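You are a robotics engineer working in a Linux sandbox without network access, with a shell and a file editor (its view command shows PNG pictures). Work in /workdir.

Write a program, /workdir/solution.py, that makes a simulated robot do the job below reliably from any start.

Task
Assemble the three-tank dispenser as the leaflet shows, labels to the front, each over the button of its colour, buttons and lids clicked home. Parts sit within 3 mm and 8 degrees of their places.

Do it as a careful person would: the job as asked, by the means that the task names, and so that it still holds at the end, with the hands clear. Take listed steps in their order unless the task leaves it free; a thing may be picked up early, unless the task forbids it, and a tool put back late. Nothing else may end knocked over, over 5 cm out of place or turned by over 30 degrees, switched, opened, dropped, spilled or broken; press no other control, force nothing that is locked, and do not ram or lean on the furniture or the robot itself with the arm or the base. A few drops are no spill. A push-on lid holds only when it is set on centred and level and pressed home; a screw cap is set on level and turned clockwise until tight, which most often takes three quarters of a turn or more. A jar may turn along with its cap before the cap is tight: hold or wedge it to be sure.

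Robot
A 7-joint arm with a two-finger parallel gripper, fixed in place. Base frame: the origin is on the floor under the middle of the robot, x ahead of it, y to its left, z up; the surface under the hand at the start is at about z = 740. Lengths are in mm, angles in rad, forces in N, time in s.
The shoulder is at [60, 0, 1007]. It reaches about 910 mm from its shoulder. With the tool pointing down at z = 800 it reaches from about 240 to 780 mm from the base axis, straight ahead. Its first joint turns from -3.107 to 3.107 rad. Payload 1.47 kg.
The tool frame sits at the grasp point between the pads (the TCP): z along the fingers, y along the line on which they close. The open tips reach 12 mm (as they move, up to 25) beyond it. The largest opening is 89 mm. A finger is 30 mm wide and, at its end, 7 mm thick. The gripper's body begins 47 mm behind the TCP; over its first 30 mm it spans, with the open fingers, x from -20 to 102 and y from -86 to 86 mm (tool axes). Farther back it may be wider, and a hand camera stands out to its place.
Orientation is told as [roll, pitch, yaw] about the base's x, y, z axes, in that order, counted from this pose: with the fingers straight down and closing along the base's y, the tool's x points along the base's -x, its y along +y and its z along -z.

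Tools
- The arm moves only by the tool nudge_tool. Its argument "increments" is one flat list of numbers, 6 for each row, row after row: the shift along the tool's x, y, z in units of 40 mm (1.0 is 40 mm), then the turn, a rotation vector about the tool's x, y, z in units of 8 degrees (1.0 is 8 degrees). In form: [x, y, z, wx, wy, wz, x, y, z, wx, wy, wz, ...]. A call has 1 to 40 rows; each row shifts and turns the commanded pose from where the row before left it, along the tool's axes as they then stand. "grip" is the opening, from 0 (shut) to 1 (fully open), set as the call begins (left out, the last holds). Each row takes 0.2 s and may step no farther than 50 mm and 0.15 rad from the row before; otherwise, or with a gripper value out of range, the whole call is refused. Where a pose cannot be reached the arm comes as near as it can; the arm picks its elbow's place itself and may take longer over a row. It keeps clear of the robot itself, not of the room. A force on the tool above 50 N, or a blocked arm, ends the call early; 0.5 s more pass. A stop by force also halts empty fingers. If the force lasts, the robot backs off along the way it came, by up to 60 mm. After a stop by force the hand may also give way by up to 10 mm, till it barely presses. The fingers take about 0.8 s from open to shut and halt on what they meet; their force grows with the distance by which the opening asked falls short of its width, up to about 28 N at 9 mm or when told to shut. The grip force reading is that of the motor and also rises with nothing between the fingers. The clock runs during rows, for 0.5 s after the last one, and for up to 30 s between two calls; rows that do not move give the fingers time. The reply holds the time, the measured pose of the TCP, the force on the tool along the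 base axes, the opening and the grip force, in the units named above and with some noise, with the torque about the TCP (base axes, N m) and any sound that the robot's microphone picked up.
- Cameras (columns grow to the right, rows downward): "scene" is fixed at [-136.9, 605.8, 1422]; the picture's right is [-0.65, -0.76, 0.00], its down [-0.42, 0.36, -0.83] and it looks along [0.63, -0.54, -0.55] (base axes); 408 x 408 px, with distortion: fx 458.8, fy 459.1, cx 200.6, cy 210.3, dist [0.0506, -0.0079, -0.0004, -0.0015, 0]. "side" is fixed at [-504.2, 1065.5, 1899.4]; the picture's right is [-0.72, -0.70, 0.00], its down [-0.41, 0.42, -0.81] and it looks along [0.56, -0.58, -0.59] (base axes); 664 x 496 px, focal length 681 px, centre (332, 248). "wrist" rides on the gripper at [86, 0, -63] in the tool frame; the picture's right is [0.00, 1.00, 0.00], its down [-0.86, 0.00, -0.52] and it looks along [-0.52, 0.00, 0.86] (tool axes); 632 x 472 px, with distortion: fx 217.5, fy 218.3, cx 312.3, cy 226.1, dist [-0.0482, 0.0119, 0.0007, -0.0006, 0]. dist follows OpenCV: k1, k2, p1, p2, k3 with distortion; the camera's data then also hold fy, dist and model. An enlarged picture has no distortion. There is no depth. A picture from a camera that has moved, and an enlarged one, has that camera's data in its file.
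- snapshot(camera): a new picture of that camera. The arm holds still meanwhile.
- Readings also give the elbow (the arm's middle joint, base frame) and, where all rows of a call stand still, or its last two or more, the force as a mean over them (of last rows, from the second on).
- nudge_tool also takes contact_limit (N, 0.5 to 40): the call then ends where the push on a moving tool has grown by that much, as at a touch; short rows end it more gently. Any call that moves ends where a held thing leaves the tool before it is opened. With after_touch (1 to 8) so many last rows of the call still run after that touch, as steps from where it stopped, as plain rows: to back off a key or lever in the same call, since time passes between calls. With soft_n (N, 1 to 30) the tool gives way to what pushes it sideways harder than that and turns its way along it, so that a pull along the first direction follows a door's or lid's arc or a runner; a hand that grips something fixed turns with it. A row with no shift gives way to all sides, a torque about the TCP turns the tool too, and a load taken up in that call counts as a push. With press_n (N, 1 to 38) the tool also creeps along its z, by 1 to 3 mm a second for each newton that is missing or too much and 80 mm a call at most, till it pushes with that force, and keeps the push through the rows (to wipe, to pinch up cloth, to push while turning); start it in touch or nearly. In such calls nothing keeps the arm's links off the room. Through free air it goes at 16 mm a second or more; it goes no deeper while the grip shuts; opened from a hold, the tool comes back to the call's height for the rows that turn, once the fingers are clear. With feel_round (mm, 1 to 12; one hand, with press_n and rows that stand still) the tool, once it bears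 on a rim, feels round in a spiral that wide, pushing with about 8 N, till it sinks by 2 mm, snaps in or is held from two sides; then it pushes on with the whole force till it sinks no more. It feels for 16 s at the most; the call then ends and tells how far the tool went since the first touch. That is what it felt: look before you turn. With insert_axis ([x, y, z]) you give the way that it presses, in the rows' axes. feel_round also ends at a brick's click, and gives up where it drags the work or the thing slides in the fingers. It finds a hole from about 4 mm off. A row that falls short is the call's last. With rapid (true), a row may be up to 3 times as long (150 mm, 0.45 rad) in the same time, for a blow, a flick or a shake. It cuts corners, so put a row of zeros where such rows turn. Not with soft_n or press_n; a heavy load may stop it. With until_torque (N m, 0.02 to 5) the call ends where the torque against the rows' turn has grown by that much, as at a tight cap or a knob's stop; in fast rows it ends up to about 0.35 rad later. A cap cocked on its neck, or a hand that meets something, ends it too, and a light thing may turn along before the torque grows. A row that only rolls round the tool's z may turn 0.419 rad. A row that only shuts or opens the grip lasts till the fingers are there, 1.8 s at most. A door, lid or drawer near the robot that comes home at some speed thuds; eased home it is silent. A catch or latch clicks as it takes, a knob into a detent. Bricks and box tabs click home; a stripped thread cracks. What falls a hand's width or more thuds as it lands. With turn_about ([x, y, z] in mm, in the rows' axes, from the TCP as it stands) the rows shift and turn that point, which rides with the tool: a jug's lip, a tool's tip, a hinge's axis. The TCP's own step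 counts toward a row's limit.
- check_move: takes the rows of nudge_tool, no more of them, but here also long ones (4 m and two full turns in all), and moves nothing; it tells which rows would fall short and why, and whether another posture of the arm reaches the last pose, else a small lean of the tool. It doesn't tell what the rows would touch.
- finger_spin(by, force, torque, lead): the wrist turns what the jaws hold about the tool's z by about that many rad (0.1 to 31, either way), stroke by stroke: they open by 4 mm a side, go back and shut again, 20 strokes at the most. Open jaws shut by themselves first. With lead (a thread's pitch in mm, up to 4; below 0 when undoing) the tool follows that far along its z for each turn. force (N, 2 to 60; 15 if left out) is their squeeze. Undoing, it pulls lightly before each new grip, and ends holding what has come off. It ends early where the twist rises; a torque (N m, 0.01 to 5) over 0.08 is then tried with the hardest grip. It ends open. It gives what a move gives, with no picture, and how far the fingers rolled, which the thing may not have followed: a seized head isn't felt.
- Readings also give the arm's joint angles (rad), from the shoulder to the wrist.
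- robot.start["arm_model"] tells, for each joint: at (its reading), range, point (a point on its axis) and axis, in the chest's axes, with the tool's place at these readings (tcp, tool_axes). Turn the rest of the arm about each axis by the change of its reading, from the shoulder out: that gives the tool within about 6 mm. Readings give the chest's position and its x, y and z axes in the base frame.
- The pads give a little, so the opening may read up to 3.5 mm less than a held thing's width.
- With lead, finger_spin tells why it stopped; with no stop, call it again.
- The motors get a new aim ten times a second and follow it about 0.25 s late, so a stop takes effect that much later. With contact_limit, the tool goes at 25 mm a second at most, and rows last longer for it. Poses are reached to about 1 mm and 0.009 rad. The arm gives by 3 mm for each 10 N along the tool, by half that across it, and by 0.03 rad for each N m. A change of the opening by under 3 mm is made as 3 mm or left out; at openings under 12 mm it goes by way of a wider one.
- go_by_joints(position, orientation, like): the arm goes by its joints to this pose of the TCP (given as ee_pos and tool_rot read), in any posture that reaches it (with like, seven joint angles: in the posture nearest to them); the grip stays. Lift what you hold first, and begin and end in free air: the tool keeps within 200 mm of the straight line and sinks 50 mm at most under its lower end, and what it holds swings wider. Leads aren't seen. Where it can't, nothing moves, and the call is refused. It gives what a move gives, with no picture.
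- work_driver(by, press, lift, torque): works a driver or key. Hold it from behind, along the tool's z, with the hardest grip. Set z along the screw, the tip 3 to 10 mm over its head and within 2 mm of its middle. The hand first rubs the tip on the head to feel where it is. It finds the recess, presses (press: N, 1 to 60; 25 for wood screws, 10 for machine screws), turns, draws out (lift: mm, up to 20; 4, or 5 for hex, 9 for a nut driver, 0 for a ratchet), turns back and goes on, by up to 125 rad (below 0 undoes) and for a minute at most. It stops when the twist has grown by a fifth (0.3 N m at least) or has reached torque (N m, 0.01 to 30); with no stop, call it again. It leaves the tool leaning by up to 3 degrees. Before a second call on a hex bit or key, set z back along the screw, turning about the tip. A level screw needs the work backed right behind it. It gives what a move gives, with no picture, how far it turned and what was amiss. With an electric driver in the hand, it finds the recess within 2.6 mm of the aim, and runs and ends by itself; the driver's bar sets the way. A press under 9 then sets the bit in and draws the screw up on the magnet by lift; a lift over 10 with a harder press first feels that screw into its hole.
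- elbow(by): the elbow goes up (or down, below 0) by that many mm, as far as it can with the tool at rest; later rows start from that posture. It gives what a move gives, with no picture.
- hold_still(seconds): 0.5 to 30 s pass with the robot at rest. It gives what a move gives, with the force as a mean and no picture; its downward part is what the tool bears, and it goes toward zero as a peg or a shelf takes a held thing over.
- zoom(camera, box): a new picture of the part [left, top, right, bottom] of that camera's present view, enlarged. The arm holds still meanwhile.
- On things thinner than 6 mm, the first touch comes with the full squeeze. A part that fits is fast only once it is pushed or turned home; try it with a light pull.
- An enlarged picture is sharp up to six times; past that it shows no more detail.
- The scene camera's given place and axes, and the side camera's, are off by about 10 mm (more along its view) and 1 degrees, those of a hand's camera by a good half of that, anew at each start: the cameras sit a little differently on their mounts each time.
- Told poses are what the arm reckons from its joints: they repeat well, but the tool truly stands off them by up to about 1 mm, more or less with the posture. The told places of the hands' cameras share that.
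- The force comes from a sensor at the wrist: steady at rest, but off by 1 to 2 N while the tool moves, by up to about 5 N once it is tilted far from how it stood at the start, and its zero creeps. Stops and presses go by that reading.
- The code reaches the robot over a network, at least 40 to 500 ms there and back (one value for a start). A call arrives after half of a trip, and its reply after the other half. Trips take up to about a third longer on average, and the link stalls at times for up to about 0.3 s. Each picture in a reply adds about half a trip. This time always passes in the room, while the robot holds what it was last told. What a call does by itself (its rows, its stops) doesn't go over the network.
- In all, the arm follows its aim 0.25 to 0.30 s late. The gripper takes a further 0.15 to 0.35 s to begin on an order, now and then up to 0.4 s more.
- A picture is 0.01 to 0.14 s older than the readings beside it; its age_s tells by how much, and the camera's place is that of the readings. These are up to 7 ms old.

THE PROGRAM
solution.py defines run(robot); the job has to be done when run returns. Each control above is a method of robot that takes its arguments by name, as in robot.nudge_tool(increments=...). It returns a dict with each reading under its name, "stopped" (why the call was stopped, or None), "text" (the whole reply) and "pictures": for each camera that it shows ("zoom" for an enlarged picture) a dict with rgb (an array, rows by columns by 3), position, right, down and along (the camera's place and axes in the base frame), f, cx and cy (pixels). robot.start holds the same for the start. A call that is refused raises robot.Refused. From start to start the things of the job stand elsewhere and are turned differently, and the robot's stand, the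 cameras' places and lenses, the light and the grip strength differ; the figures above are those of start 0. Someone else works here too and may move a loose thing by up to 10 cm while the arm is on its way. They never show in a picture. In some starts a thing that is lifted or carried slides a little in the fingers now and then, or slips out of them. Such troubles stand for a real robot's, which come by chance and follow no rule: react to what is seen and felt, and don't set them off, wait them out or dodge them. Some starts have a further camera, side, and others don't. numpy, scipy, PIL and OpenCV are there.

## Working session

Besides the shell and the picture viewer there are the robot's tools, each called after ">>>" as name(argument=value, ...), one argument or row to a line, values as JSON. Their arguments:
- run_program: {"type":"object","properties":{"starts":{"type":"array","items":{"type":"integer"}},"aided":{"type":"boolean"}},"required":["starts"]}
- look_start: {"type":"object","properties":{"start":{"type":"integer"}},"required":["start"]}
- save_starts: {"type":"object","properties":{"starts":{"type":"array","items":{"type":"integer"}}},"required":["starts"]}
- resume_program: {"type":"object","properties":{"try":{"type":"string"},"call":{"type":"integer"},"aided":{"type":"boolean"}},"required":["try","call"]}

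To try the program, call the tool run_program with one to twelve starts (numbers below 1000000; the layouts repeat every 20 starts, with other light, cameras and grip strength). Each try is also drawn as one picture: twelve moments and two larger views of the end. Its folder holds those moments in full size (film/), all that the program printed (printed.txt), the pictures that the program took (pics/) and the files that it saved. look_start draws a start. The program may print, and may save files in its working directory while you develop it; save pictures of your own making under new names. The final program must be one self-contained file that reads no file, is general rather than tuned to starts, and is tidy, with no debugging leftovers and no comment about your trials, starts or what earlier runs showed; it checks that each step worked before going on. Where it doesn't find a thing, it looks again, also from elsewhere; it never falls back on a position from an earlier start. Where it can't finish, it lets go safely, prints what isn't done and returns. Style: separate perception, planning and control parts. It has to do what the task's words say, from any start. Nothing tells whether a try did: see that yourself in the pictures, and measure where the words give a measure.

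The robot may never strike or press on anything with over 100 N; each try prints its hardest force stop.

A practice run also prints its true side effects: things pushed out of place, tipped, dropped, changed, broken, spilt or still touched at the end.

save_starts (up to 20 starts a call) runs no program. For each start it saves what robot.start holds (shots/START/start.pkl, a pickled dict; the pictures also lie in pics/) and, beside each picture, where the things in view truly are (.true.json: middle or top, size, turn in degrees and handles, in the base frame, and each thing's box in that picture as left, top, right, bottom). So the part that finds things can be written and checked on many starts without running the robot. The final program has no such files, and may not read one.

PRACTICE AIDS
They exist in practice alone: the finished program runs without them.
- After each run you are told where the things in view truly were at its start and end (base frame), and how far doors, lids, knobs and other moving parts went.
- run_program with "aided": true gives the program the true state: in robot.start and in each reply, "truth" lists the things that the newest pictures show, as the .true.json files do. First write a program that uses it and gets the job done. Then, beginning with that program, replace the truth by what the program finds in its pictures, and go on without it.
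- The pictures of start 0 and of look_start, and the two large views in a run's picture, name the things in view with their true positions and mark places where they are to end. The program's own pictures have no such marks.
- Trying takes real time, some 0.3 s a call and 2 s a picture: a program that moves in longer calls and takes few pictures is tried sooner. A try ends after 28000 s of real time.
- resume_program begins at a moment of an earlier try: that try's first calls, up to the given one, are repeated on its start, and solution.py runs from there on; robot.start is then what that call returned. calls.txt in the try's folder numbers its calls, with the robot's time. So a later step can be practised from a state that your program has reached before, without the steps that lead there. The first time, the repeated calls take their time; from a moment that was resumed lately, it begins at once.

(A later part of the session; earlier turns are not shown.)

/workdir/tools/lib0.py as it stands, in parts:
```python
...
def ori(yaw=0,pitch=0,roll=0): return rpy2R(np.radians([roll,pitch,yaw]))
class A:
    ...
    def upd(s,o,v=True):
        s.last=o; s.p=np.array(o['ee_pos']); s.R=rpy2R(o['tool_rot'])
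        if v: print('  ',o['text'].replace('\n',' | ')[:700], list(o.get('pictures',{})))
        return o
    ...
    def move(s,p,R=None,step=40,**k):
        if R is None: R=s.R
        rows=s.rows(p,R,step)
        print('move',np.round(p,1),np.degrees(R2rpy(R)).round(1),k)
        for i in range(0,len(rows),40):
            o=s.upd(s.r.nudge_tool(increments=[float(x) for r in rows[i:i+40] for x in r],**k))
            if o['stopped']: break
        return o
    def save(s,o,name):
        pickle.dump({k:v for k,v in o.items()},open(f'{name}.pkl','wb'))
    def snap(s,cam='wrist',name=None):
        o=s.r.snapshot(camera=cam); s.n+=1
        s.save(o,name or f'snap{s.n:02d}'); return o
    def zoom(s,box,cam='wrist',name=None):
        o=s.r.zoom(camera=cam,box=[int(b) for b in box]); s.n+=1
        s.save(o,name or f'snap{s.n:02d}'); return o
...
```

>>> run_program(
  starts=[0],
  aided=true,
)

```text
start 0: the program ran to its end; ended at 10 s after 9 calls; force stops 0; side effects: none; picture: runs/003_start0/film.png
truly, at the start (base frame, mm): drip tray middle [389.0, 252.0, 752.0], turned -90.0 degrees; valve middle [565.0, -281.0, 770.0], turned -42.0 degrees; seal ring middle [609.0, 182.0, 744.0], turned -131.0 degrees; green label tank middle [624.0, 259.0, 785.0], turned -110.0 degrees; valve middle [444.0, -61.0, 770.0], turned -110.0 degrees; seal ring middle [650.0, 98.0, 744.0], turned -12.0 degrees; yellow label tank middle [508.0, 134.0, 785.0], turned -65.0 degrees; valve middle [359.0, -106.0, 770.0], turned 175.0 degrees; seal ring middle [433.0, 106.0, 744.0], turned 165.0 degrees; pink label tank middle [541.0, 374.0, 785.0], turned -121.0 degrees; green push button middle [387.0, -326.0, 753.0], turned -69.0 degrees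; tank lid middle [385.0, -176.0, 752.0], turned -136.0 degrees; yellow push button middle [443.0, -314.0, 753.0], turned -86.0 degrees; tank lid middle [492.0, -243.0, 752.0], turned -107.0 degrees; pink push button middle [422.0, -248.0, 753.0], turned -103.0 degrees; tank lid middle [439.0, -430.0, 752.0], turned 105.0 degrees
truly, at the end (base frame, mm): drip tray middle [389.0, 252.0, 752.0], turned -90.0 degrees; valve middle [565.0, -281.0, 770.0], turned -42.0 degrees; seal ring middle [609.0, 182.0, 744.0], turned -131.0 degrees; green label tank middle [624.0, 259.0, 785.0], turned -110.0 degrees; valve middle [444.0, -61.0, 770.0], turned -110.0 degrees; seal ring middle [650.0, 98.0, 744.0], turned -12.0 degrees; yellow label tank middle [508.0, 134.0, 785.0], turned -65.0 degrees; valve middle [359.0, -106.0, 770.0], turned 175.0 degrees; seal ring middle [433.0, 106.0, 744.0], turned 165.0 degrees; pink label tank middle [541.0, 374.0, 785.0], turned -121.0 degrees; green push button middle [387.0, -326.0, 753.0], turned -69.0 degrees; tank lid middle [385.0, -176.0, 752.0], turned -136.0 degrees; yellow push button middle [443.0, -314.0, 753.0], turned -86.0 degrees; tank lid middle [492.0, -243.0, 752.0], turned -107.0 degrees; pink push button middle [422.0, -248.0, 753.0], turned -103.0 degrees; tank lid middle [439.0, -430.0, 752.0], turned 105.0 degrees
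], 'yaw': -86.0, 'tilt': 90, 'foot_top_z': [740.0, 766.0]}, {'name': 'tank lid', 'centre': [492.0, -243.0, 752.0], 'size': [51.0, 51.0, 25.0], 'yaw': -107.0, 'tilt': 0, 'foot_top_z': [740.0, 765.0]}, {'name': 'pink push button', 'centre': [422.0, -248.0, 753.0], 'size': [26.0, 26.0, 32.0], 'yaw': -103.0, 'tilt': 90, 'foot_top_z': [740.0, 766.0]}, {'name': 'tank lid', 'centre': [439.0, -430.0, 752.0], 'size': [51.0, 51.0, 25.0], 'yaw': 105.0, 'tilt': 0, 'foot_top_z': [740.0, 765.0]}]
move [ 400 -330 1050] [  0. -45.   0.] {}
   t: 3.5 | ee_pos: [399.3, -309.8, 1052.4] | tool_rot: [0.007, -0.754, -0.012] | force: [-0.1, 0.0, -0.1] | moment: [0.01, -0.02, 0.0] | finger_gap: 88.8 | grip_force: 0.0 | joint angles: [1.056, -2.023, -0.792, 2.309, -1.489, 1.684, -3.061] | elbow: [-45.2, -262.1, 912.0] | out of reach, approached as far as the arm can: row 13 (row 13: joint 2, 7 at its end (1 is at the shoulder); short by 21.0 mm and 0.035 rad) | joints allow a turn about the tool's z of: [6.109, 0.0] | chest position: [0.1, -0.0, 1007.0] | chest axes: [[1.0, 0.0, 0.0], [0.0, 1.0, 0.0], [0.0, 0.0, 1.0]] []
dict_keys(['stopped', 'text', 't', 'ee_pos', 'tool_rot', 'force', 'moment', 'finger_gap', 'grip_force', 'joint angles', 'elbow', 'out of reach, approached as far as the arm can', "joints allow a turn about the tool's z of", 'chest position', 'chest axes', 'truth', 'pictures'])
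move [ 450 -330 1000] [  0. -45.   0.] {}
   t: 5.4 | ee_pos: [413.1, -312.8, 1040.4] | tool_rot: [0.005, -0.75, -0.021] | force: [0.0, -0.2, -0.1] | moment: [0.02, -0.01, 0.02] | finger_gap: 88.8 | grip_force: 0.1 | joint angles: [1.054, -2.016, -0.846, 2.307, -1.527, 1.644, -3.058] | elbow: [-43.9, -261.9, 911.9] | out of reach, approached as far as the arm can: row 1 (row 1: joint 2, 7 at its end (1 is at the shoulder); short by 20.0 mm and 0.017 rad) | joints allow a turn about the tool's z of: [6.109, 0.0] | chest position: [0.1, -0.0, 1007.0] | chest axes: [[1.0, 0.0, 0.0], [0.0, 1.0, 0.0], [0.0, 0.0, 1.0]] []
move [ 450  -60 1000] [  0. -15.   0.] {}
   t: 8.8 | ee_pos: [449.8, -60.0, 1001.0] | tool_rot: [0.004, -0.265, 0.0] | force: [-0.1, 0.3, -0.2] | moment: [-0.04, -0.02, -0.01] | finger_gap: 88.8 | grip_force: 0.0 | joint angles: [1.384, -1.356, -0.962, 2.361, -1.148, 1.614, -2.421] | elbow: [49.9, -282.9, 1099.0] | joints allow a turn about the tool's z of: [6.283, -0.698] | chest position: [0.1, -0.0, 1007.0] | chest axes: [[1.0, 0.0, 0.0], [0.0, 1.0, 0.0], [0.0, 0.0, 1.0]] []
```

```bash
cd /workdir; ls runs/003_start0 runs/003_start0/*/; head -c 1500 runs/003_start0/printed.txt; echo; cat runs/003_start0/calls.txt | cut -c1-200; cat runs/003_start0/pics/*zoom*.json
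```

```text
runs/003_start0:
calls.txt
film
film.png
pics
printed.txt
snap01.pkl
snap02.pkl
snap03.pkl
snap04.pkl
snap05.pkl
solution.py

runs/003_start0/film/:
00_0s.png
01_0s.png
02_0s.png
03_5s.png
04_5s.png
05_5s.png
06_5s.png
07_5s.png
08_5s.png
09_10s.png
10_10s.png
11_10s.png

runs/003_start0/pics/:
000_scene.json
000_scene.png
000_side.json
000_side.png
000_wrist.json
000_wrist.png
002_wrist.json
002_wrist.png
003_zoom.json
003_zoom.png
006_wrist.json
006_wrist.png
008_wrist.json
008_wrist.png
009_wrist.json
009_wrist.png
010_zoom.json
010_zoom.png
['Refused', 'start']
[{'name': 'drip tray', 'centre': [389.0, 252.0, 752.0], 'size': [200.0, 120.0, 24.0], 'yaw': -90.0, 'tilt': 0, 'foot_top_z': [740.0, 764.0]}, {'name': 'valve', 'centre': [565.0, -281.0, 770.0], 'size': [36.0, 36.0, 60.0], 'yaw': -42.0, 'tilt': 0, 'foot_top_z': [740.0, 800.0]}, {'name': 'seal ring', 'centre': [609.0, 182.0, 744.0], 'size': [32.0, 32.0, 8.0], 'yaw': -131.0, 'tilt': 0, 'foot_top_z': [740.0, 748.0]}, {'name': 'green label tank', 'centre': [624.0, 259.0, 785.0], 'size': [50.0, 50.0, 90.0], 'yaw': -110.0, 'tilt': 0, 'foot_top_z': [740.0, 830.0]}, {'name': 'valve', 'centre': [444.0, -61.0, 770.0], 'size': [36.0, 36.0, 60.0], 'yaw': -110.0, 'tilt': 0, 'foot_top_z': [740.0, 800.0]}, {'name': 'seal ring', 'centre': [650.0, 98.0, 744.0], 'size': [32.0, 32.0, 8.0], 'yaw': -12.0, 'tilt': 0, 'foot_top_z': [740.0, 748.0]}, {'name': 'yellow label tank', 'centre': [508.0, 134.0, 785.0], 'size': [50.0, 50.0, 90.0], 'yaw': -65.0, 'tilt': 0, 'foot_top_z': [740.0, 830.0]}, {'name': 'valve', 'centre': [359.0, -106.0, 770.0], 'size': [36.0, 36.0, 60.0], 'yaw': 175.0, 'tilt': 0, 'foot_top_z': [740.0, 800.0]}, {'name': 'seal ring', 'centre': [433.0, 106.0, 744.0], 'size': [32.0, 32.0, 8.0], 'yaw': 165.0,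 'tilt': 0, 'foot_top_z': [740.0, 748.0]}, {'name': 'pink label tank', 'centre': [541.0, 374.0, 785.0], 'size': [50.0, 50.0, 90.0], 'yaw': -121.0, 'tilt': 0, 'foot_top_z': [740.0, 830.0]}, {'name': 'green push button', 'centre': [387.0, -326.0, 753.0], 'size': [26
1 3.5 s nudge_tool
2 3.8 s snapshot
3 4.2 s zoom
4 5.4 s nudge_tool
5 5.7 s snapshot
6 8.8 s nudge_tool
7 9.1 s snapshot
8 9.6 s snapshot
9 10.0 s zoom
{"position": [292.9, -308.5, 1040.7], "right": [0.0073, 1.0, 0.0038], "down": [0.2713, -0.0057, 0.9625], "along": [0.9625, -0.006, -0.2713], "f": 396.0, "cx": 309.9, "cy": 315.5, "age_s": 0.048}{"position": [349.7, -60.4, 1039.7], "right": [-0.0021, 1.0, 0.0025], "down": [0.6897, -0.0004, 0.724], "along": [0.724, 0.0032, -0.6897], "f": 580.3, "cx": 317.7, "cy": 278.0, "age_s": 0.042}
```

View /workdir/runs/003_start0/film.png

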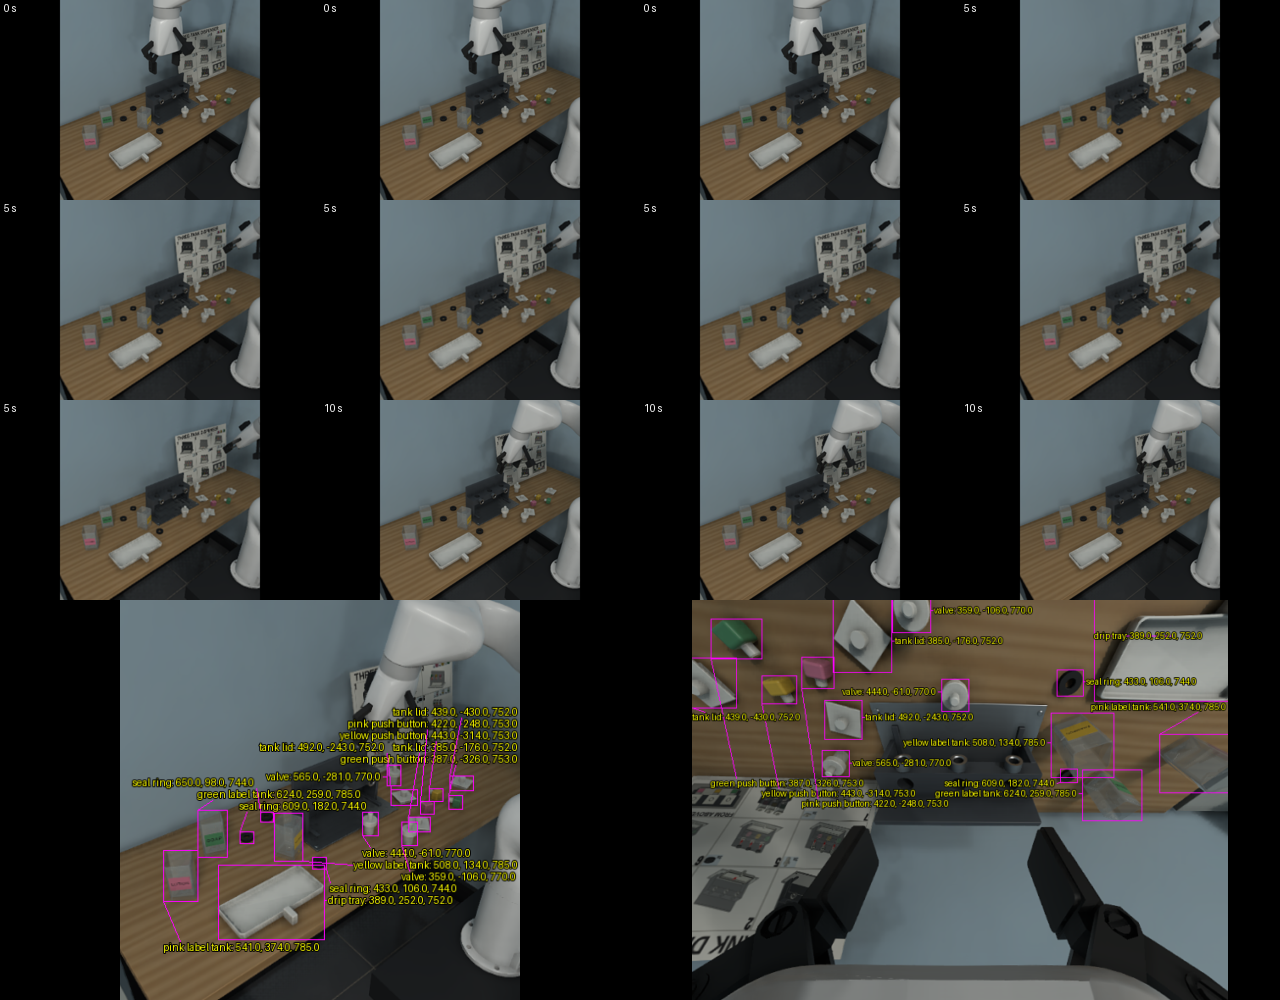

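View /workdir/runs/003_start0/pics/003_zoom.png

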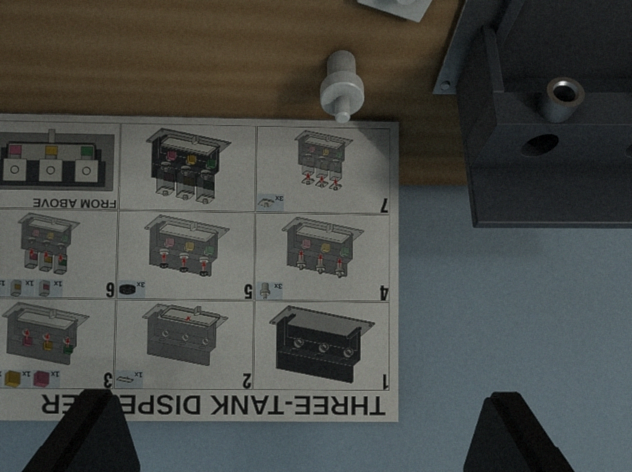

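View /workdir/runs/003_start0/pics/010_zoom.png

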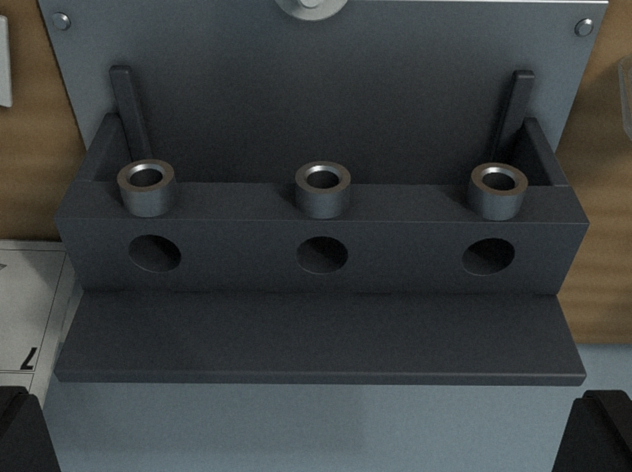

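```bash
cd /workdir; cat tools/lib0.py > solution.py; cat >> solution.py <<'E'
def run(robot):
    a=A(robot)
    o=robot.go_by_joints(position=[480,-330,1040],orientation=[0,-0.75,0],like=[-0.6,-0.4,0,1.2,0,0.9,-0.6]); a.upd(o)
    a.snap(name='leaf')
    a.zoom([100,120,480,410],name='leafz')
    c=a.r.snapshot(camera='wrist')
    for i,y in enumerate([160,235,310]):
        for j,x in enumerate([150,260,370]):
            pass
    o=a.move([400,-330,1000],ori(0,-45))
    a.snap(name='leaf2')
E
```

```text
(no output)
```

>>> run_program(
  starts=[0],
)

```text
start 0: the program ran to its end; ended at 8 s after 6 calls; force stops 0; side effects: none; picture: runs/004_start0/film.png
truly, at the start (base frame, mm): drip tray middle [389.0, 252.0, 752.0], turned -90.0 degrees; valve middle [565.0, -281.0, 770.0], turned -42.0 degrees; seal ring middle [609.0, 182.0, 744.0], turned -131.0 degrees; green label tank middle [624.0, 259.0, 785.0], turned -110.0 degrees; valve middle [444.0, -61.0, 770.0], turned -110.0 degrees; seal ring middle [650.0, 98.0, 744.0], turned -12.0 degrees; yellow label tank middle [508.0, 134.0, 785.0], turned -65.0 degrees; valve middle [359.0, -106.0, 770.0], turned 175.0 degrees; seal ring middle [433.0, 106.0, 744.0], turned 165.0 degrees; pink label tank middle [541.0, 374.0, 785.0], turned -121.0 degrees; green push button middle [387.0, -326.0, 753.0], turned -69.0 degrees; tank lid middle [385.0, -176.0, 752.0], turned -136.0 degrees; yellow push button middle [443.0, -314.0, 753.0], turned -86.0 degrees; tank lid middle [492.0, -243.0, 752.0], turned -107.0 degrees; pink push button middle [422.0, -248.0, 753.0], turned -103.0 degrees; tank lid middle [439.0, -430.0, 752.0], turned 105.0 degrees
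truly, at the end (base frame, mm): drip tray middle [389.0, 252.0, 752.0], turned -90.0 degrees; valve middle [565.0, -281.0, 770.0], turned -42.0 degrees; seal ring middle [609.0, 182.0, 744.0], turned -131.0 degrees; green label tank middle [624.0, 259.0, 785.0], turned -110.0 degrees; valve middle [444.0, -61.0, 770.0], turned -110.0 degrees; seal ring middle [650.0, 98.0, 744.0], turned -12.0 degrees; yellow label tank middle [508.0, 134.0, 785.0], turned -65.0 degrees; valve middle [359.0, -106.0, 770.0], turned 175.0 degrees; seal ring middle [433.0, 106.0, 744.0], turned 165.0 degrees; pink label tank middle [541.0, 374.0, 785.0], turned -121.0 degrees; green push button middle [387.0, -326.0, 753.0], turned -69.0 degrees; tank lid middle [385.0, -176.0, 752.0], turned -136.0 degrees; yellow push button middle [443.0, -314.0, 753.0], turned -86.0 degrees; tank lid middle [492.0, -243.0, 752.0], turned -107.0 degrees; pink push button middle [422.0, -248.0, 753.0], turned -103.0 degrees; tank lid middle [439.0, -430.0, 752.0], turned 105.0 degrees
   t: 4.6 | ee_pos: [479.7, -330.6, 1039.9] | tool_rot: [0.0, -0.75, 0.003] | force: [0.0, 0.0, 0.0] | moment: [0.01, 0.0, 0.0] | finger_gap: 88.8 | grip_force: 0.0 | joint angles: [-0.286, 0.407, -0.923, 1.676, -1.995, -1.134, -1.609] | elbow: [186.8, -81.1, 1264.0] | chest position: [0.1, -0.0, 1007.0] | chest axes: [[1.0, 0.0, 0.0], [0.0, 1.0, 0.0], [0.0, 0.0, 1.0]] []
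move [ 400 -330 1000] [  0. -45.   0.] {}
   t: 7.3 | ee_pos: [400.9, -328.5, 999.5] | tool_rot: [-0.002, -0.785, 0.0] | force: [-0.3, 0.0, -0.3] | moment: [0.01, -0.06, 0.02] | finger_gap: 88.8 | grip_force: 0.1 | joint angles: [-0.374, 0.262, -0.934, 2.012, -1.972, -1.079, -1.929] | elbow: [143.1, -77.9, 1281.9] | joints allow a turn about the tool's z of: [5.061, -1.047] | chest position: [0.1, -0.0, 1007.0] | chest axes: [[1.0, 0.0, 0.0], [0.0, 1.0, 0.0], [0.0, 0.0, 1.0]] []
```

```bash
cd /workdir; ls runs/004_start0/pics; python3 -c "
from PIL import Image
import glob
fs=sorted(glob.glob('runs/004_start0/pics/00[1-9]*.png'))
ims=[Image.open(f).rotate(180) for f in fs]
W=Image.new('RGB',(632*2,472*2))
for i,m in enumerate(ims): W.paste(m,(632*(i%2),472*(i//2)))
W.save('view/a.png')"
```

```text
000_scene.json
000_scene.png
000_side.json
000_side.png
000_wrist.json
000_wrist.png
002_wrist.json
002_wrist.png
003_zoom.json
003_zoom.png
005_wrist.json
005_wrist.png
007_wrist.json
007_wrist.png
```

View /workdir/view/a.png

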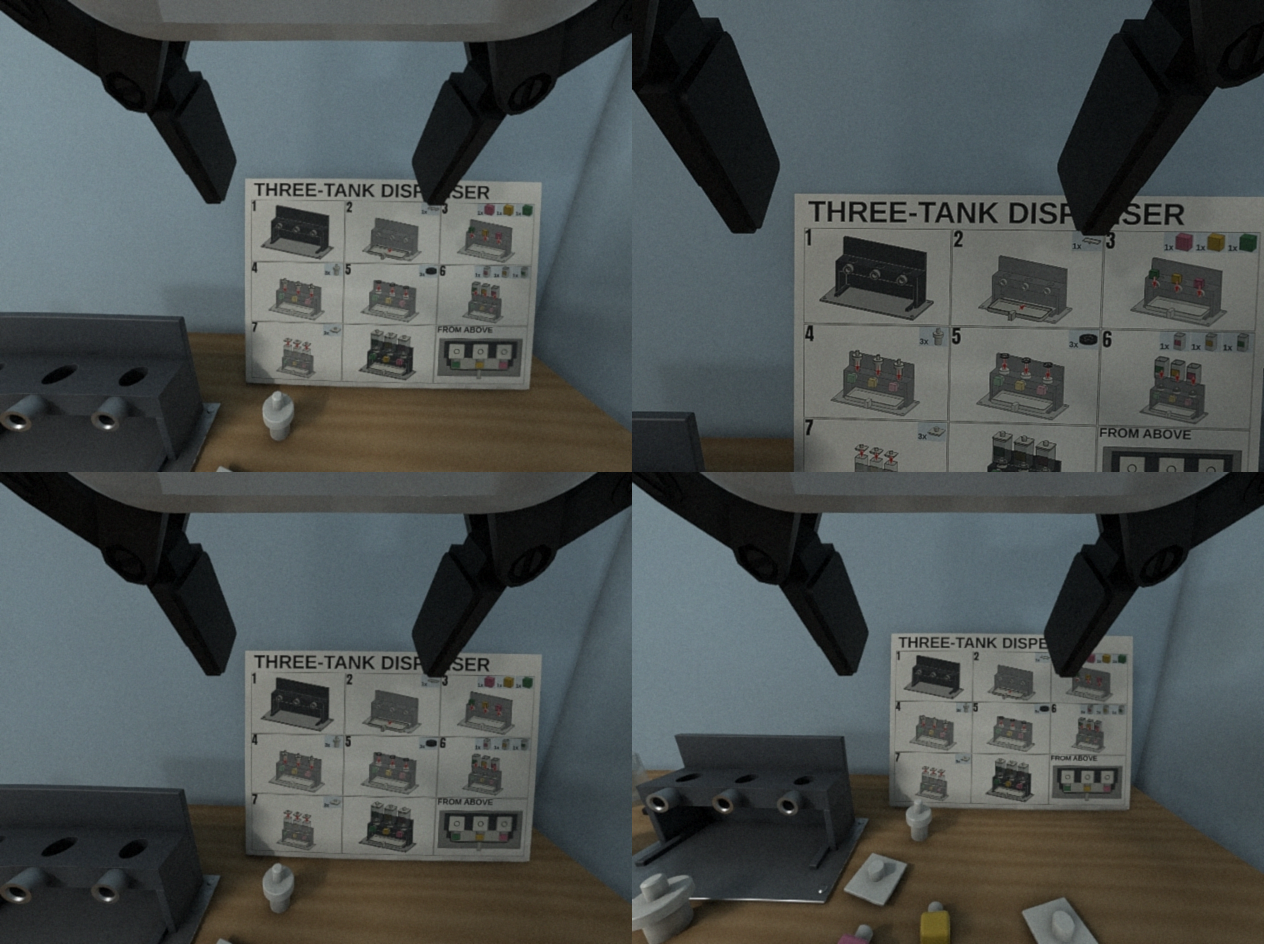

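```bash
cd /workdir; cat tools/lib0.py > solution.py; cat >> solution.py <<'E'
def run(robot):
    a=A(robot)
    o=robot.go_by_joints(position=[480,-330,1040],orientation=[0,-0.75,0],like=[-0.6,-0.4,0,1.2,0,0.9,-0.6]); a.upd(o)
    for y in (232,294,356):
        for x in (297,392,486):
            X,Y=632-x,472-y
            a.zoom([X-52,Y-39,X+53,Y+40])
E
```

```text
(no output)
```

>>> run_program(
  starts=[0],
  aided=true,
)

```text
start 0: the program ran to its end; ended at 9 s after 10 calls; force stops 0; side effects: none; picture: runs/005_start0/film.png
truly, at the start (base frame, mm): drip tray middle [389.0, 252.0, 752.0], turned -90.0 degrees; valve middle [565.0, -281.0, 770.0], turned -42.0 degrees; seal ring middle [609.0, 182.0, 744.0], turned -131.0 degrees; green label tank middle [624.0, 259.0, 785.0], turned -110.0 degrees; valve middle [444.0, -61.0, 770.0], turned -110.0 degrees; seal ring middle [650.0, 98.0, 744.0], turned -12.0 degrees; yellow label tank middle [508.0, 134.0, 785.0], turned -65.0 degrees; valve middle [359.0, -106.0, 770.0], turned 175.0 degrees; seal ring middle [433.0, 106.0, 744.0], turned 165.0 degrees; pink label tank middle [541.0, 374.0, 785.0], turned -121.0 degrees; green push button middle [387.0, -326.0, 753.0], turned -69.0 degrees; tank lid middle [385.0, -176.0, 752.0], turned -136.0 degrees; yellow push button middle [443.0, -314.0, 753.0], turned -86.0 degrees; tank lid middle [492.0, -243.0, 752.0], turned -107.0 degrees; pink push button middle [422.0, -248.0, 753.0], turned -103.0 degrees; tank lid middle [439.0, -430.0, 752.0], turned 105.0 degrees
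truly, at the end (base frame, mm): drip tray middle [389.0, 252.0, 752.0], turned -90.0 degrees; valve middle [565.0, -281.0, 770.0], turned -42.0 degrees; seal ring middle [609.0, 182.0, 744.0], turned -131.0 degrees; green label tank middle [624.0, 259.0, 785.0], turned -110.0 degrees; valve middle [444.0, -61.0, 770.0], turned -110.0 degrees; seal ring middle [650.0, 98.0, 744.0], turned -12.0 degrees; yellow label tank middle [508.0, 134.0, 785.0], turned -65.0 degrees; valve middle [359.0, -106.0, 770.0], turned 175.0 degrees; seal ring middle [433.0, 106.0, 744.0], turned 165.0 degrees; pink label tank middle [541.0, 374.0, 785.0], turned -121.0 degrees; green push button middle [387.0, -326.0, 753.0], turned -69.0 degrees; tank lid middle [385.0, -176.0, 752.0], turned -136.0 degrees; yellow push button middle [443.0, -314.0, 753.0], turned -86.0 degrees; tank lid middle [492.0, -243.0, 752.0], turned -107.0 degrees; pink push button middle [422.0, -248.0, 753.0], turned -103.0 degrees; tank lid middle [439.0, -430.0, 752.0], turned 105.0 degrees
   t: 4.6 | ee_pos: [479.8, -330.5, 1039.3] | tool_rot: [0.0, -0.749, 0.002] | force: [0.2, -0.2, -0.1] | moment: [0.03, 0.01, 0.03] | finger_gap: 88.8 | grip_force: 0.0 | joint angles: [-0.283, 0.407, -0.925, 1.677, -1.995, -1.133, -1.607] | elbow: [186.8, -81.1, 1264.0] | chest position: [0.1, -0.0, 1007.0] | chest axes: [[1.0, 0.0, 0.0], [0.0, 1.0, 0.0], [0.0, 0.0, 1.0]] []
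```

```bash
cd /workdir; cat > tools/mont.py <<'E'
import sys,glob,numpy as np
from PIL import Image, ImageDraw
# usage: mont.py out cols rot gain files...
out,cols,rot,gain=sys.argv[1],int(sys.argv[2]),int(sys.argv[3]),float(sys.argv[4])
fs=sys.argv[5:]
ims=[Image.open(f).convert('RGB').rotate(rot) for f in fs]
w=max(m.width for m in ims);h=max(m.height for m in ims)
W=Image.new('RGB',(w*cols,h*((len(ims)+cols-1)//cols)))
for i,m in enumerate(ims):
    m=Image.fromarray(np.clip(np.array(m)*gain,0,255).astype('uint8'))
    ImageDraw.Draw(m).text((3,3),fs[i].split('/')[-1],fill=(255,255,0))
    W.paste(m,(w*(i%cols),h*(i//cols)))
W.save(out)
E
d=$(ls -d runs/* | tail -1); python3 tools/mont.py view/a.png 3 180 1.8 $d/pics/*zoom.png
```

```text
(no output)
```

View /workdir/view/a.png

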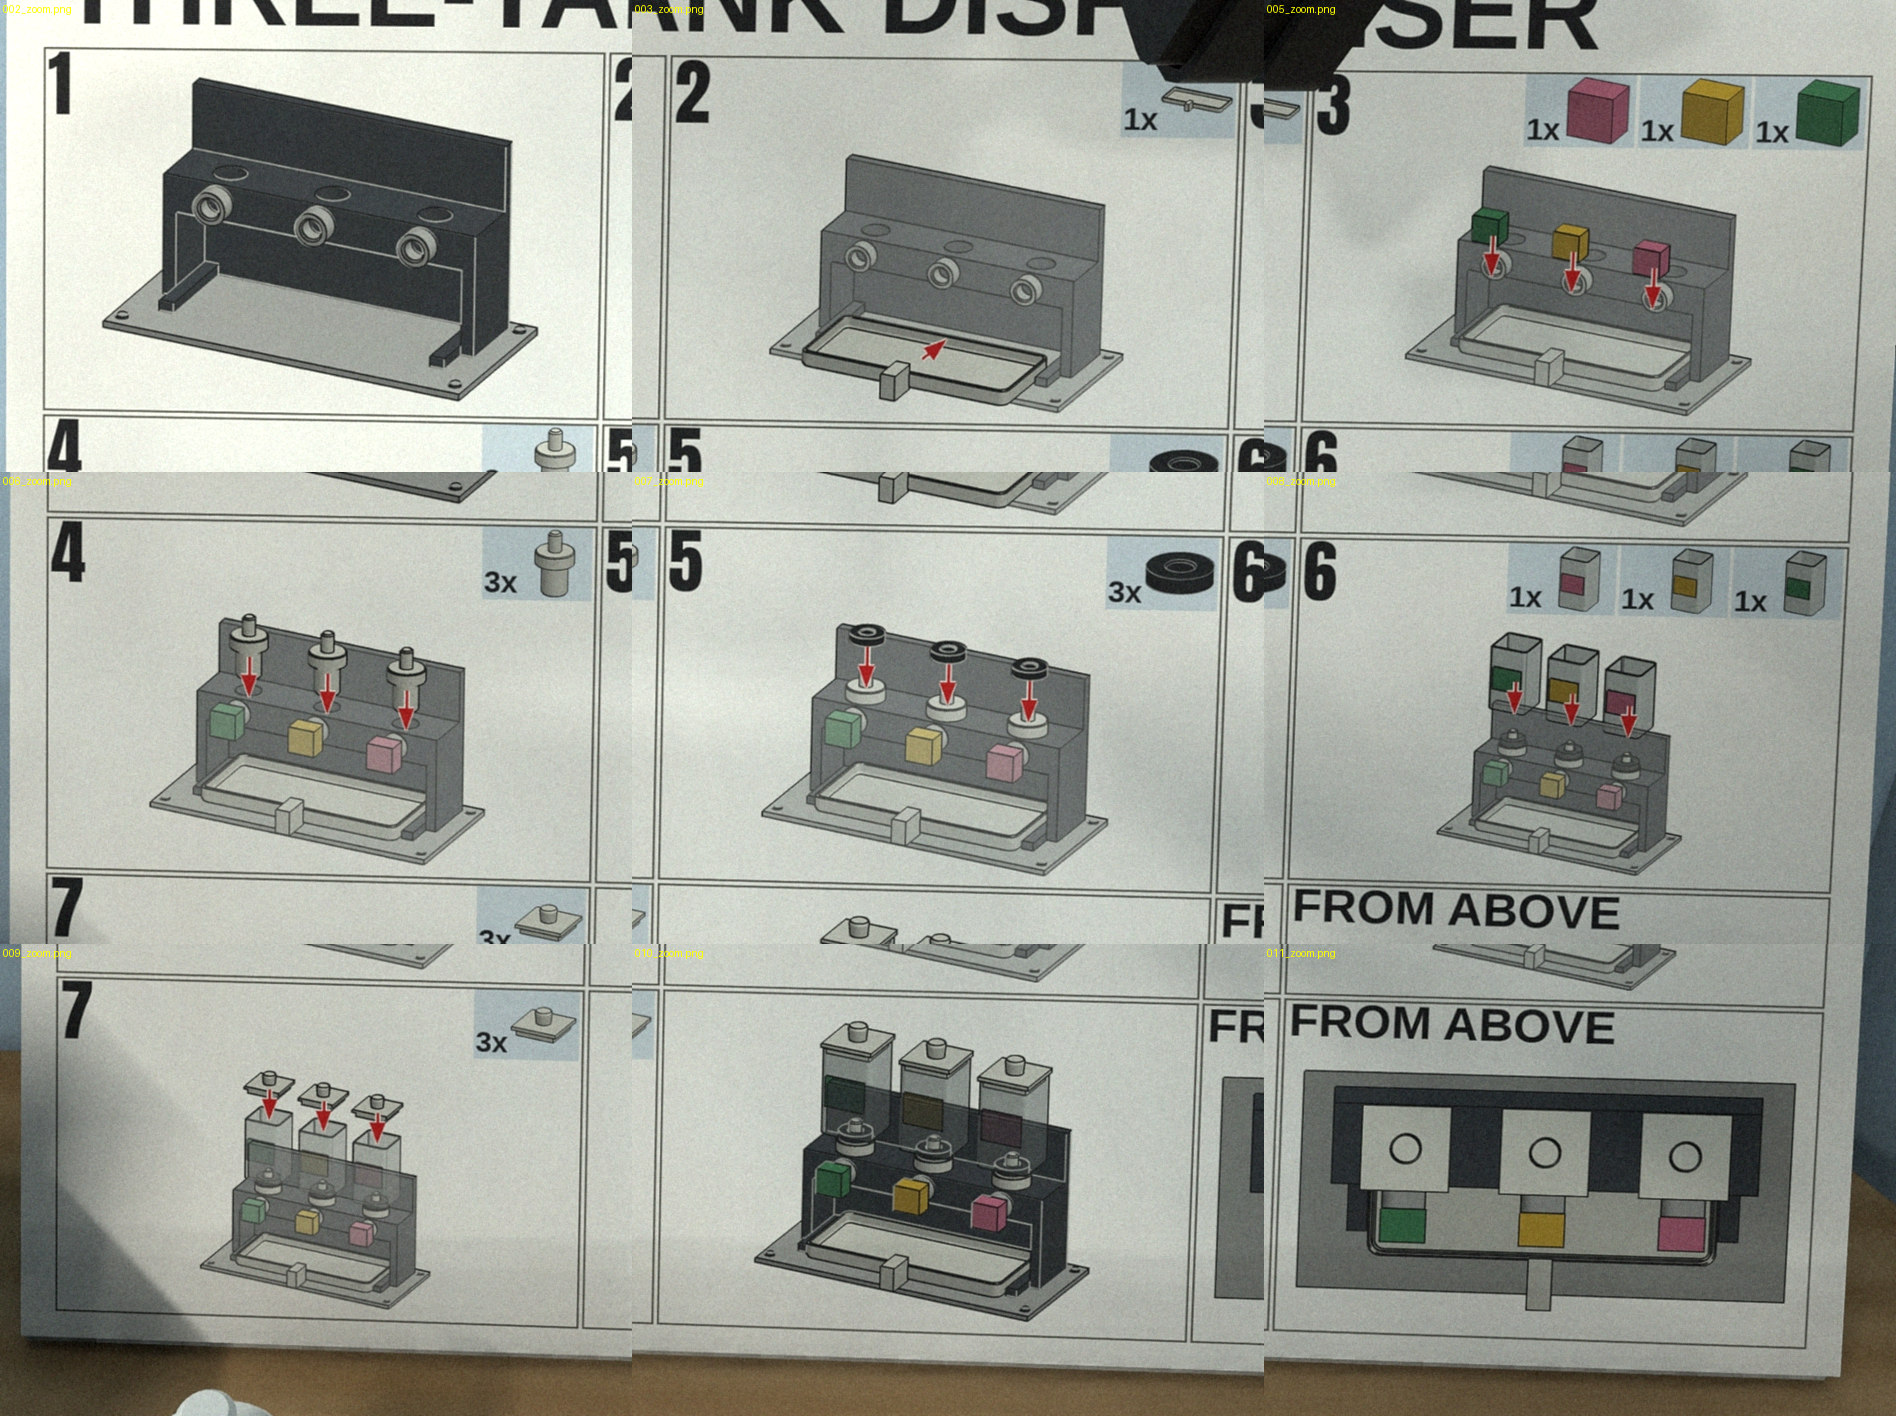

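```bash
cd /workdir; cat > tools/tt.py <<'E'
import json,glob,collections,numpy as np
def truth(s):
    T={}
    for f in glob.glob(f'shots/{s}/pics/*.true.json'):
        for t in json.load(open(f))['things']:
            T[(t['name'],tuple(t['centre']))]=t
    return list(T.values())
if __name__=='__main__':
  sz=collections.defaultdict(set)
  for s in range(20):
    T=truth(s)
    for t in T: sz[t['name']].add((tuple(t['size']),t['tilt'],tuple(t['foot_top_z'])))
    g=collections.defaultdict(list)
    for t in sorted(T,key=lambda t:t['name']): g[t['name'].split()[-1]].append(f"{t['centre'][0]:.0f},{t['centre'][1]:.0f}/{t['yaw']:.0f}")
    print(s,len(T),'z',T[0]['foot_top_z'][0],' | '.join(k+' '+' '.join(v) for k,v in g.items()))
  for k,v in sz.items(): print(k,v)
E
python3 tools/tt.py
```

```text
0 16 z 740.0 tray 389,252/-90 | tank 624,259/-110 541,374/-121 508,134/-65 | button 387,-326/-69 422,-248/-103 443,-314/-86 | ring 609,182/-131 650,98/-12 433,106/165 | lid 385,-176/-136 492,-243/-107 439,-430/105 | valve 565,-281/-42 444,-61/-110 359,-106/175
1 16 z 740.0 tray 465,166/-123 | tank 661,223/-108 596,339/62 618,123/-77 | button 465,-384/-86 428,-257/-66 388,-316/-85 | ring 740,1/137 729,81/6 523,344/-175 | lid 498,-238/-98 529,-337/-104 559,-420/-118 | valve 486,-112/154 619,-279/161 678,-90/-132
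2 16 z 740.0 tray 307,252/-59 | tank 584,242/-65 519,337/105 500,160/-101 | button 252,-317/-89 311,-310/-94 242,-372/-103 | ring 577,-86/58 588,92/-34 562,28/58 | lid 345,-246/-162 431,-336/-80 337,-374/-76 | valve 315,-27/100 570,-169/-135 442,-432/145
3 16 z 740.0 tray 417,374/67 | tank 558,285/-84 648,390/152 543,195/70 | button 445,-209/-95 345,-235/-114 347,-343/-107 | ring 358,147/-113 677,201/-118 670,279/148 | lid 549,-219/-126 447,-300/-65 408,-411/-102 | valve 516,-446/100 384,54/-15 564,-292/11
4 16 z 740.0 tray 458,247/-114 | tank 670,307/66 728,392/94 612,214/-61 | button 406,-157/-109 388,-211/-85 402,-264/-60 | ring 425,36/145 688,55/148 520,423/50 | lid 480,-221/-71 483,-303/-104 601,-342/51 | valve 710,-110/-68 604,-222/-150 468,-47/-163
5 16 z 740.0 tray 441,337/74 | tank 675,193/-72 572,384/-12 589,194/-104 | button 415,-314/-118 333,-252/-96 392,-390/-81 | ring 685,2/-43 653,76/38 397,90/-59 | lid 363,-181/-81 510,-353/-17 410,-467/-48 | valve 404,5/71 540,-266/160 666,-146/92
6 15 z 740.0 tray 398,239/-93 | tank 627,348/-61 619,441/-172 622,184/-93 | button 334,-270/-121 330,-67/-95 290,-373/-95 | ring 527,283/166 647,80/-80 326,17/-147 | lid 505,-223/-131 438,-314/-91 454,-382/-93 | valve 521,-356/-84 344,-486/-148
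7 15 z 740.0 tray 74,513/-76 | tank 280,431/-23 337,581/-51 376,469/-31 | button 521,20/-33 483,63/-53 595,-45/-29 | ring 488,470/170 155,677/-31 | lid 565,118/-50 611,57/-48 688,-51/-57 | valve 719,-133/161 397,190/-152 630,-113/-118
8 15 z 740.0 tray 364,204/-10 | tank 590,226/-133 602,359/-74 557,124/-103 | button 335,-302/-70 311,-191/-87 297,-390/-111 | ring 298,-102/66 403,430/-41 351,27/-40 | lid 409,-262/-88 405,-353/-80 400,-435/-94 | valve 482,-298/-66 443,-559/-10
9 16 z 740.0 tray 530,338/85 | tank 585,163/-91 680,439/87 667,208/69 | button 474,-258/-89 471,-210/-80 442,-333/-75 | ring 507,31/121 735,126/165 775,285/179 | lid 520,-107/-79 552,-275/-97 546,-398/-46 | valve 764,-1/-168 628,-205/-150 518,-477/-65
10 16 z 740.0 tray 431,226/81 | tank 657,213/-100 620,331/70 554,121/10 | button 367,-358/-91 447,-197/-110 347,-471/-99 | ring 695,-94/-51 701,2/28 421,56/-96 | lid 476,-316/-145 455,-405/-79 429,-478/-95 | valve 412,-572/-15 364,-178/-54 525,-455/99
11 16 z 740.0 tray 318,309/-108 | tank 509,313/-159 506,449/133 466,200/-83 | button 244,-278/-85 273,-197/-89 287,-369/-69 | ring 587,78/130 289,127/-179 551,134/86 | peg 268,694/-90 | lid 387,-178/-110 413,-269/-175 335,-278/-67 | valve 426,-413/139 402,-513/111
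12 16 z 740.0 tray 463,167/-92 | tank 597,206/-93 578,330/-118 646,29/-108 | button 413,-419/-86 396,-306/-110 400,-529/-100 | ring 471,-193/100 633,110/23 461,-6/45 | lid 553,-359/-124 504,-454/-100 486,-549/-116 | valve 699,-180/148 455,-257/-26 429,-623/-117
13 16 z 740.0 tray 499,163/-100 | tank 721,154/-106 650,287/8 629,125/-91 | button 412,-394/-83 449,-219/-62 385,-462/-86 | ring 711,-94/-170 644,202/111 556,321/69 | lid 486,-305/-101 480,-411/-87 456,-511/-72 | valve 387,-193/114 468,-157/-88 504,-596/141
14 16 z 740.0 tray 439,266/-67 | tank 730,153/-85 619,366/-18 653,198/-29 | button 398,-271/-102 404,-225/-96 407,-390/-103 | ring 710,-39/-158 444,103/-12 582,183/-168 | lid 436,-137/93 482,-210/-79 494,-318/81 | valve 468,-483/45 395,-451/146 469,-15/119
15 16 z 740.0 tray 552,206/91 | tank 692,181/-80 763,245/-92 756,42/-126 | button 559,-400/-103 506,-342/-59 555,-486/-99 | ring 776,131/-36 532,386/-135 779,-173/47 | lid 461,-248/-96 641,-299/-61 622,-522/-11 | valve 631,-384/-135 707,-71/44 455,-548/64
16 16 z 740.0 tray 389,219/75 | tank 588,210/-75 552,296/130 627,91/-94 | button 384,-431/-87 387,-263/-80 309,-424/-85 | ring 641,-99/151 598,-10/151 624,292/-103 | lid 355,-190/21 388,-362/-117 344,-534/16 | valve 400,-70/39 644,-189/-55 492,-401/-118
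17 15 z 740.0 tray 599,-45/-119 | tank 643,-217/-133 773,-143/110 551,-317/-174 | button 59,-481/-122 146,-371/-125 39,-547/-126 | ring 372,-523/-140 400,-113/-143 | lid 189,-489/-173 162,-577/-131 -9,-591/147 | valve 497,-463/161 15,-694/145 105,-646/-60
18 15 z 740.0 tray 387,162/75 | tank 686,144/-73 549,271/-65 523,138/-65 | button 419,-247/-95 405,-297/-68 374,-367/-55 | ring 691,5/-24 461,349/87 696,212/18 | lid 398,-176/-126 492,-294/-73 433,-478/-54 | valve 564,-427/55 533,-562/36
19 16 z 740.0 tray 499,-22/52 | tank 675,-236/-128 736,-165/-11 500,-199/-136 | button 73,-385/-121 161,-371/-123 27,-416/-106 | ring 460,-401/140 639,-91/-26 716,-71/66 | lid 218,-408/-132 137,-468/-112 33,-545/-71 | valve 334,-178/-108 173,-539/100 411,-463/-86
drip tray {((200.0, 120.0, 24.0), 0, (740.0, 764.0))}
valve {((36.0, 36.0, 60.0), 0, (740.0, 800.0))}
seal ring {((32.0, 32.0, 8.0), 0, (740.0, 748.0))}
green label tank {((50.0, 50.0, 90.0), 0, (740.0, 830.0))}
yellow label tank {((50.0, 50.0, 90.0), 0, (740.0, 830.0))}
pink label tank {((50.0, 50.0, 90.0), 0, (740.0, 830.0))}
green push button {((26.0, 26.0, 32.0), 90, (740.0, 766.0))}
tank lid {((51.0, 51.0, 25.0), 0, (740.0, 765.0))}
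yellow push button {((26.0, 26.0, 32.0), 90, (740.0, 766.0))}
pink push button {((26.0, 26.0, 32.0), 90, (740.0, 766.0))}
short peg {((23.0, 23.0, 37.0), 0, (749.0, 786.0))}
```

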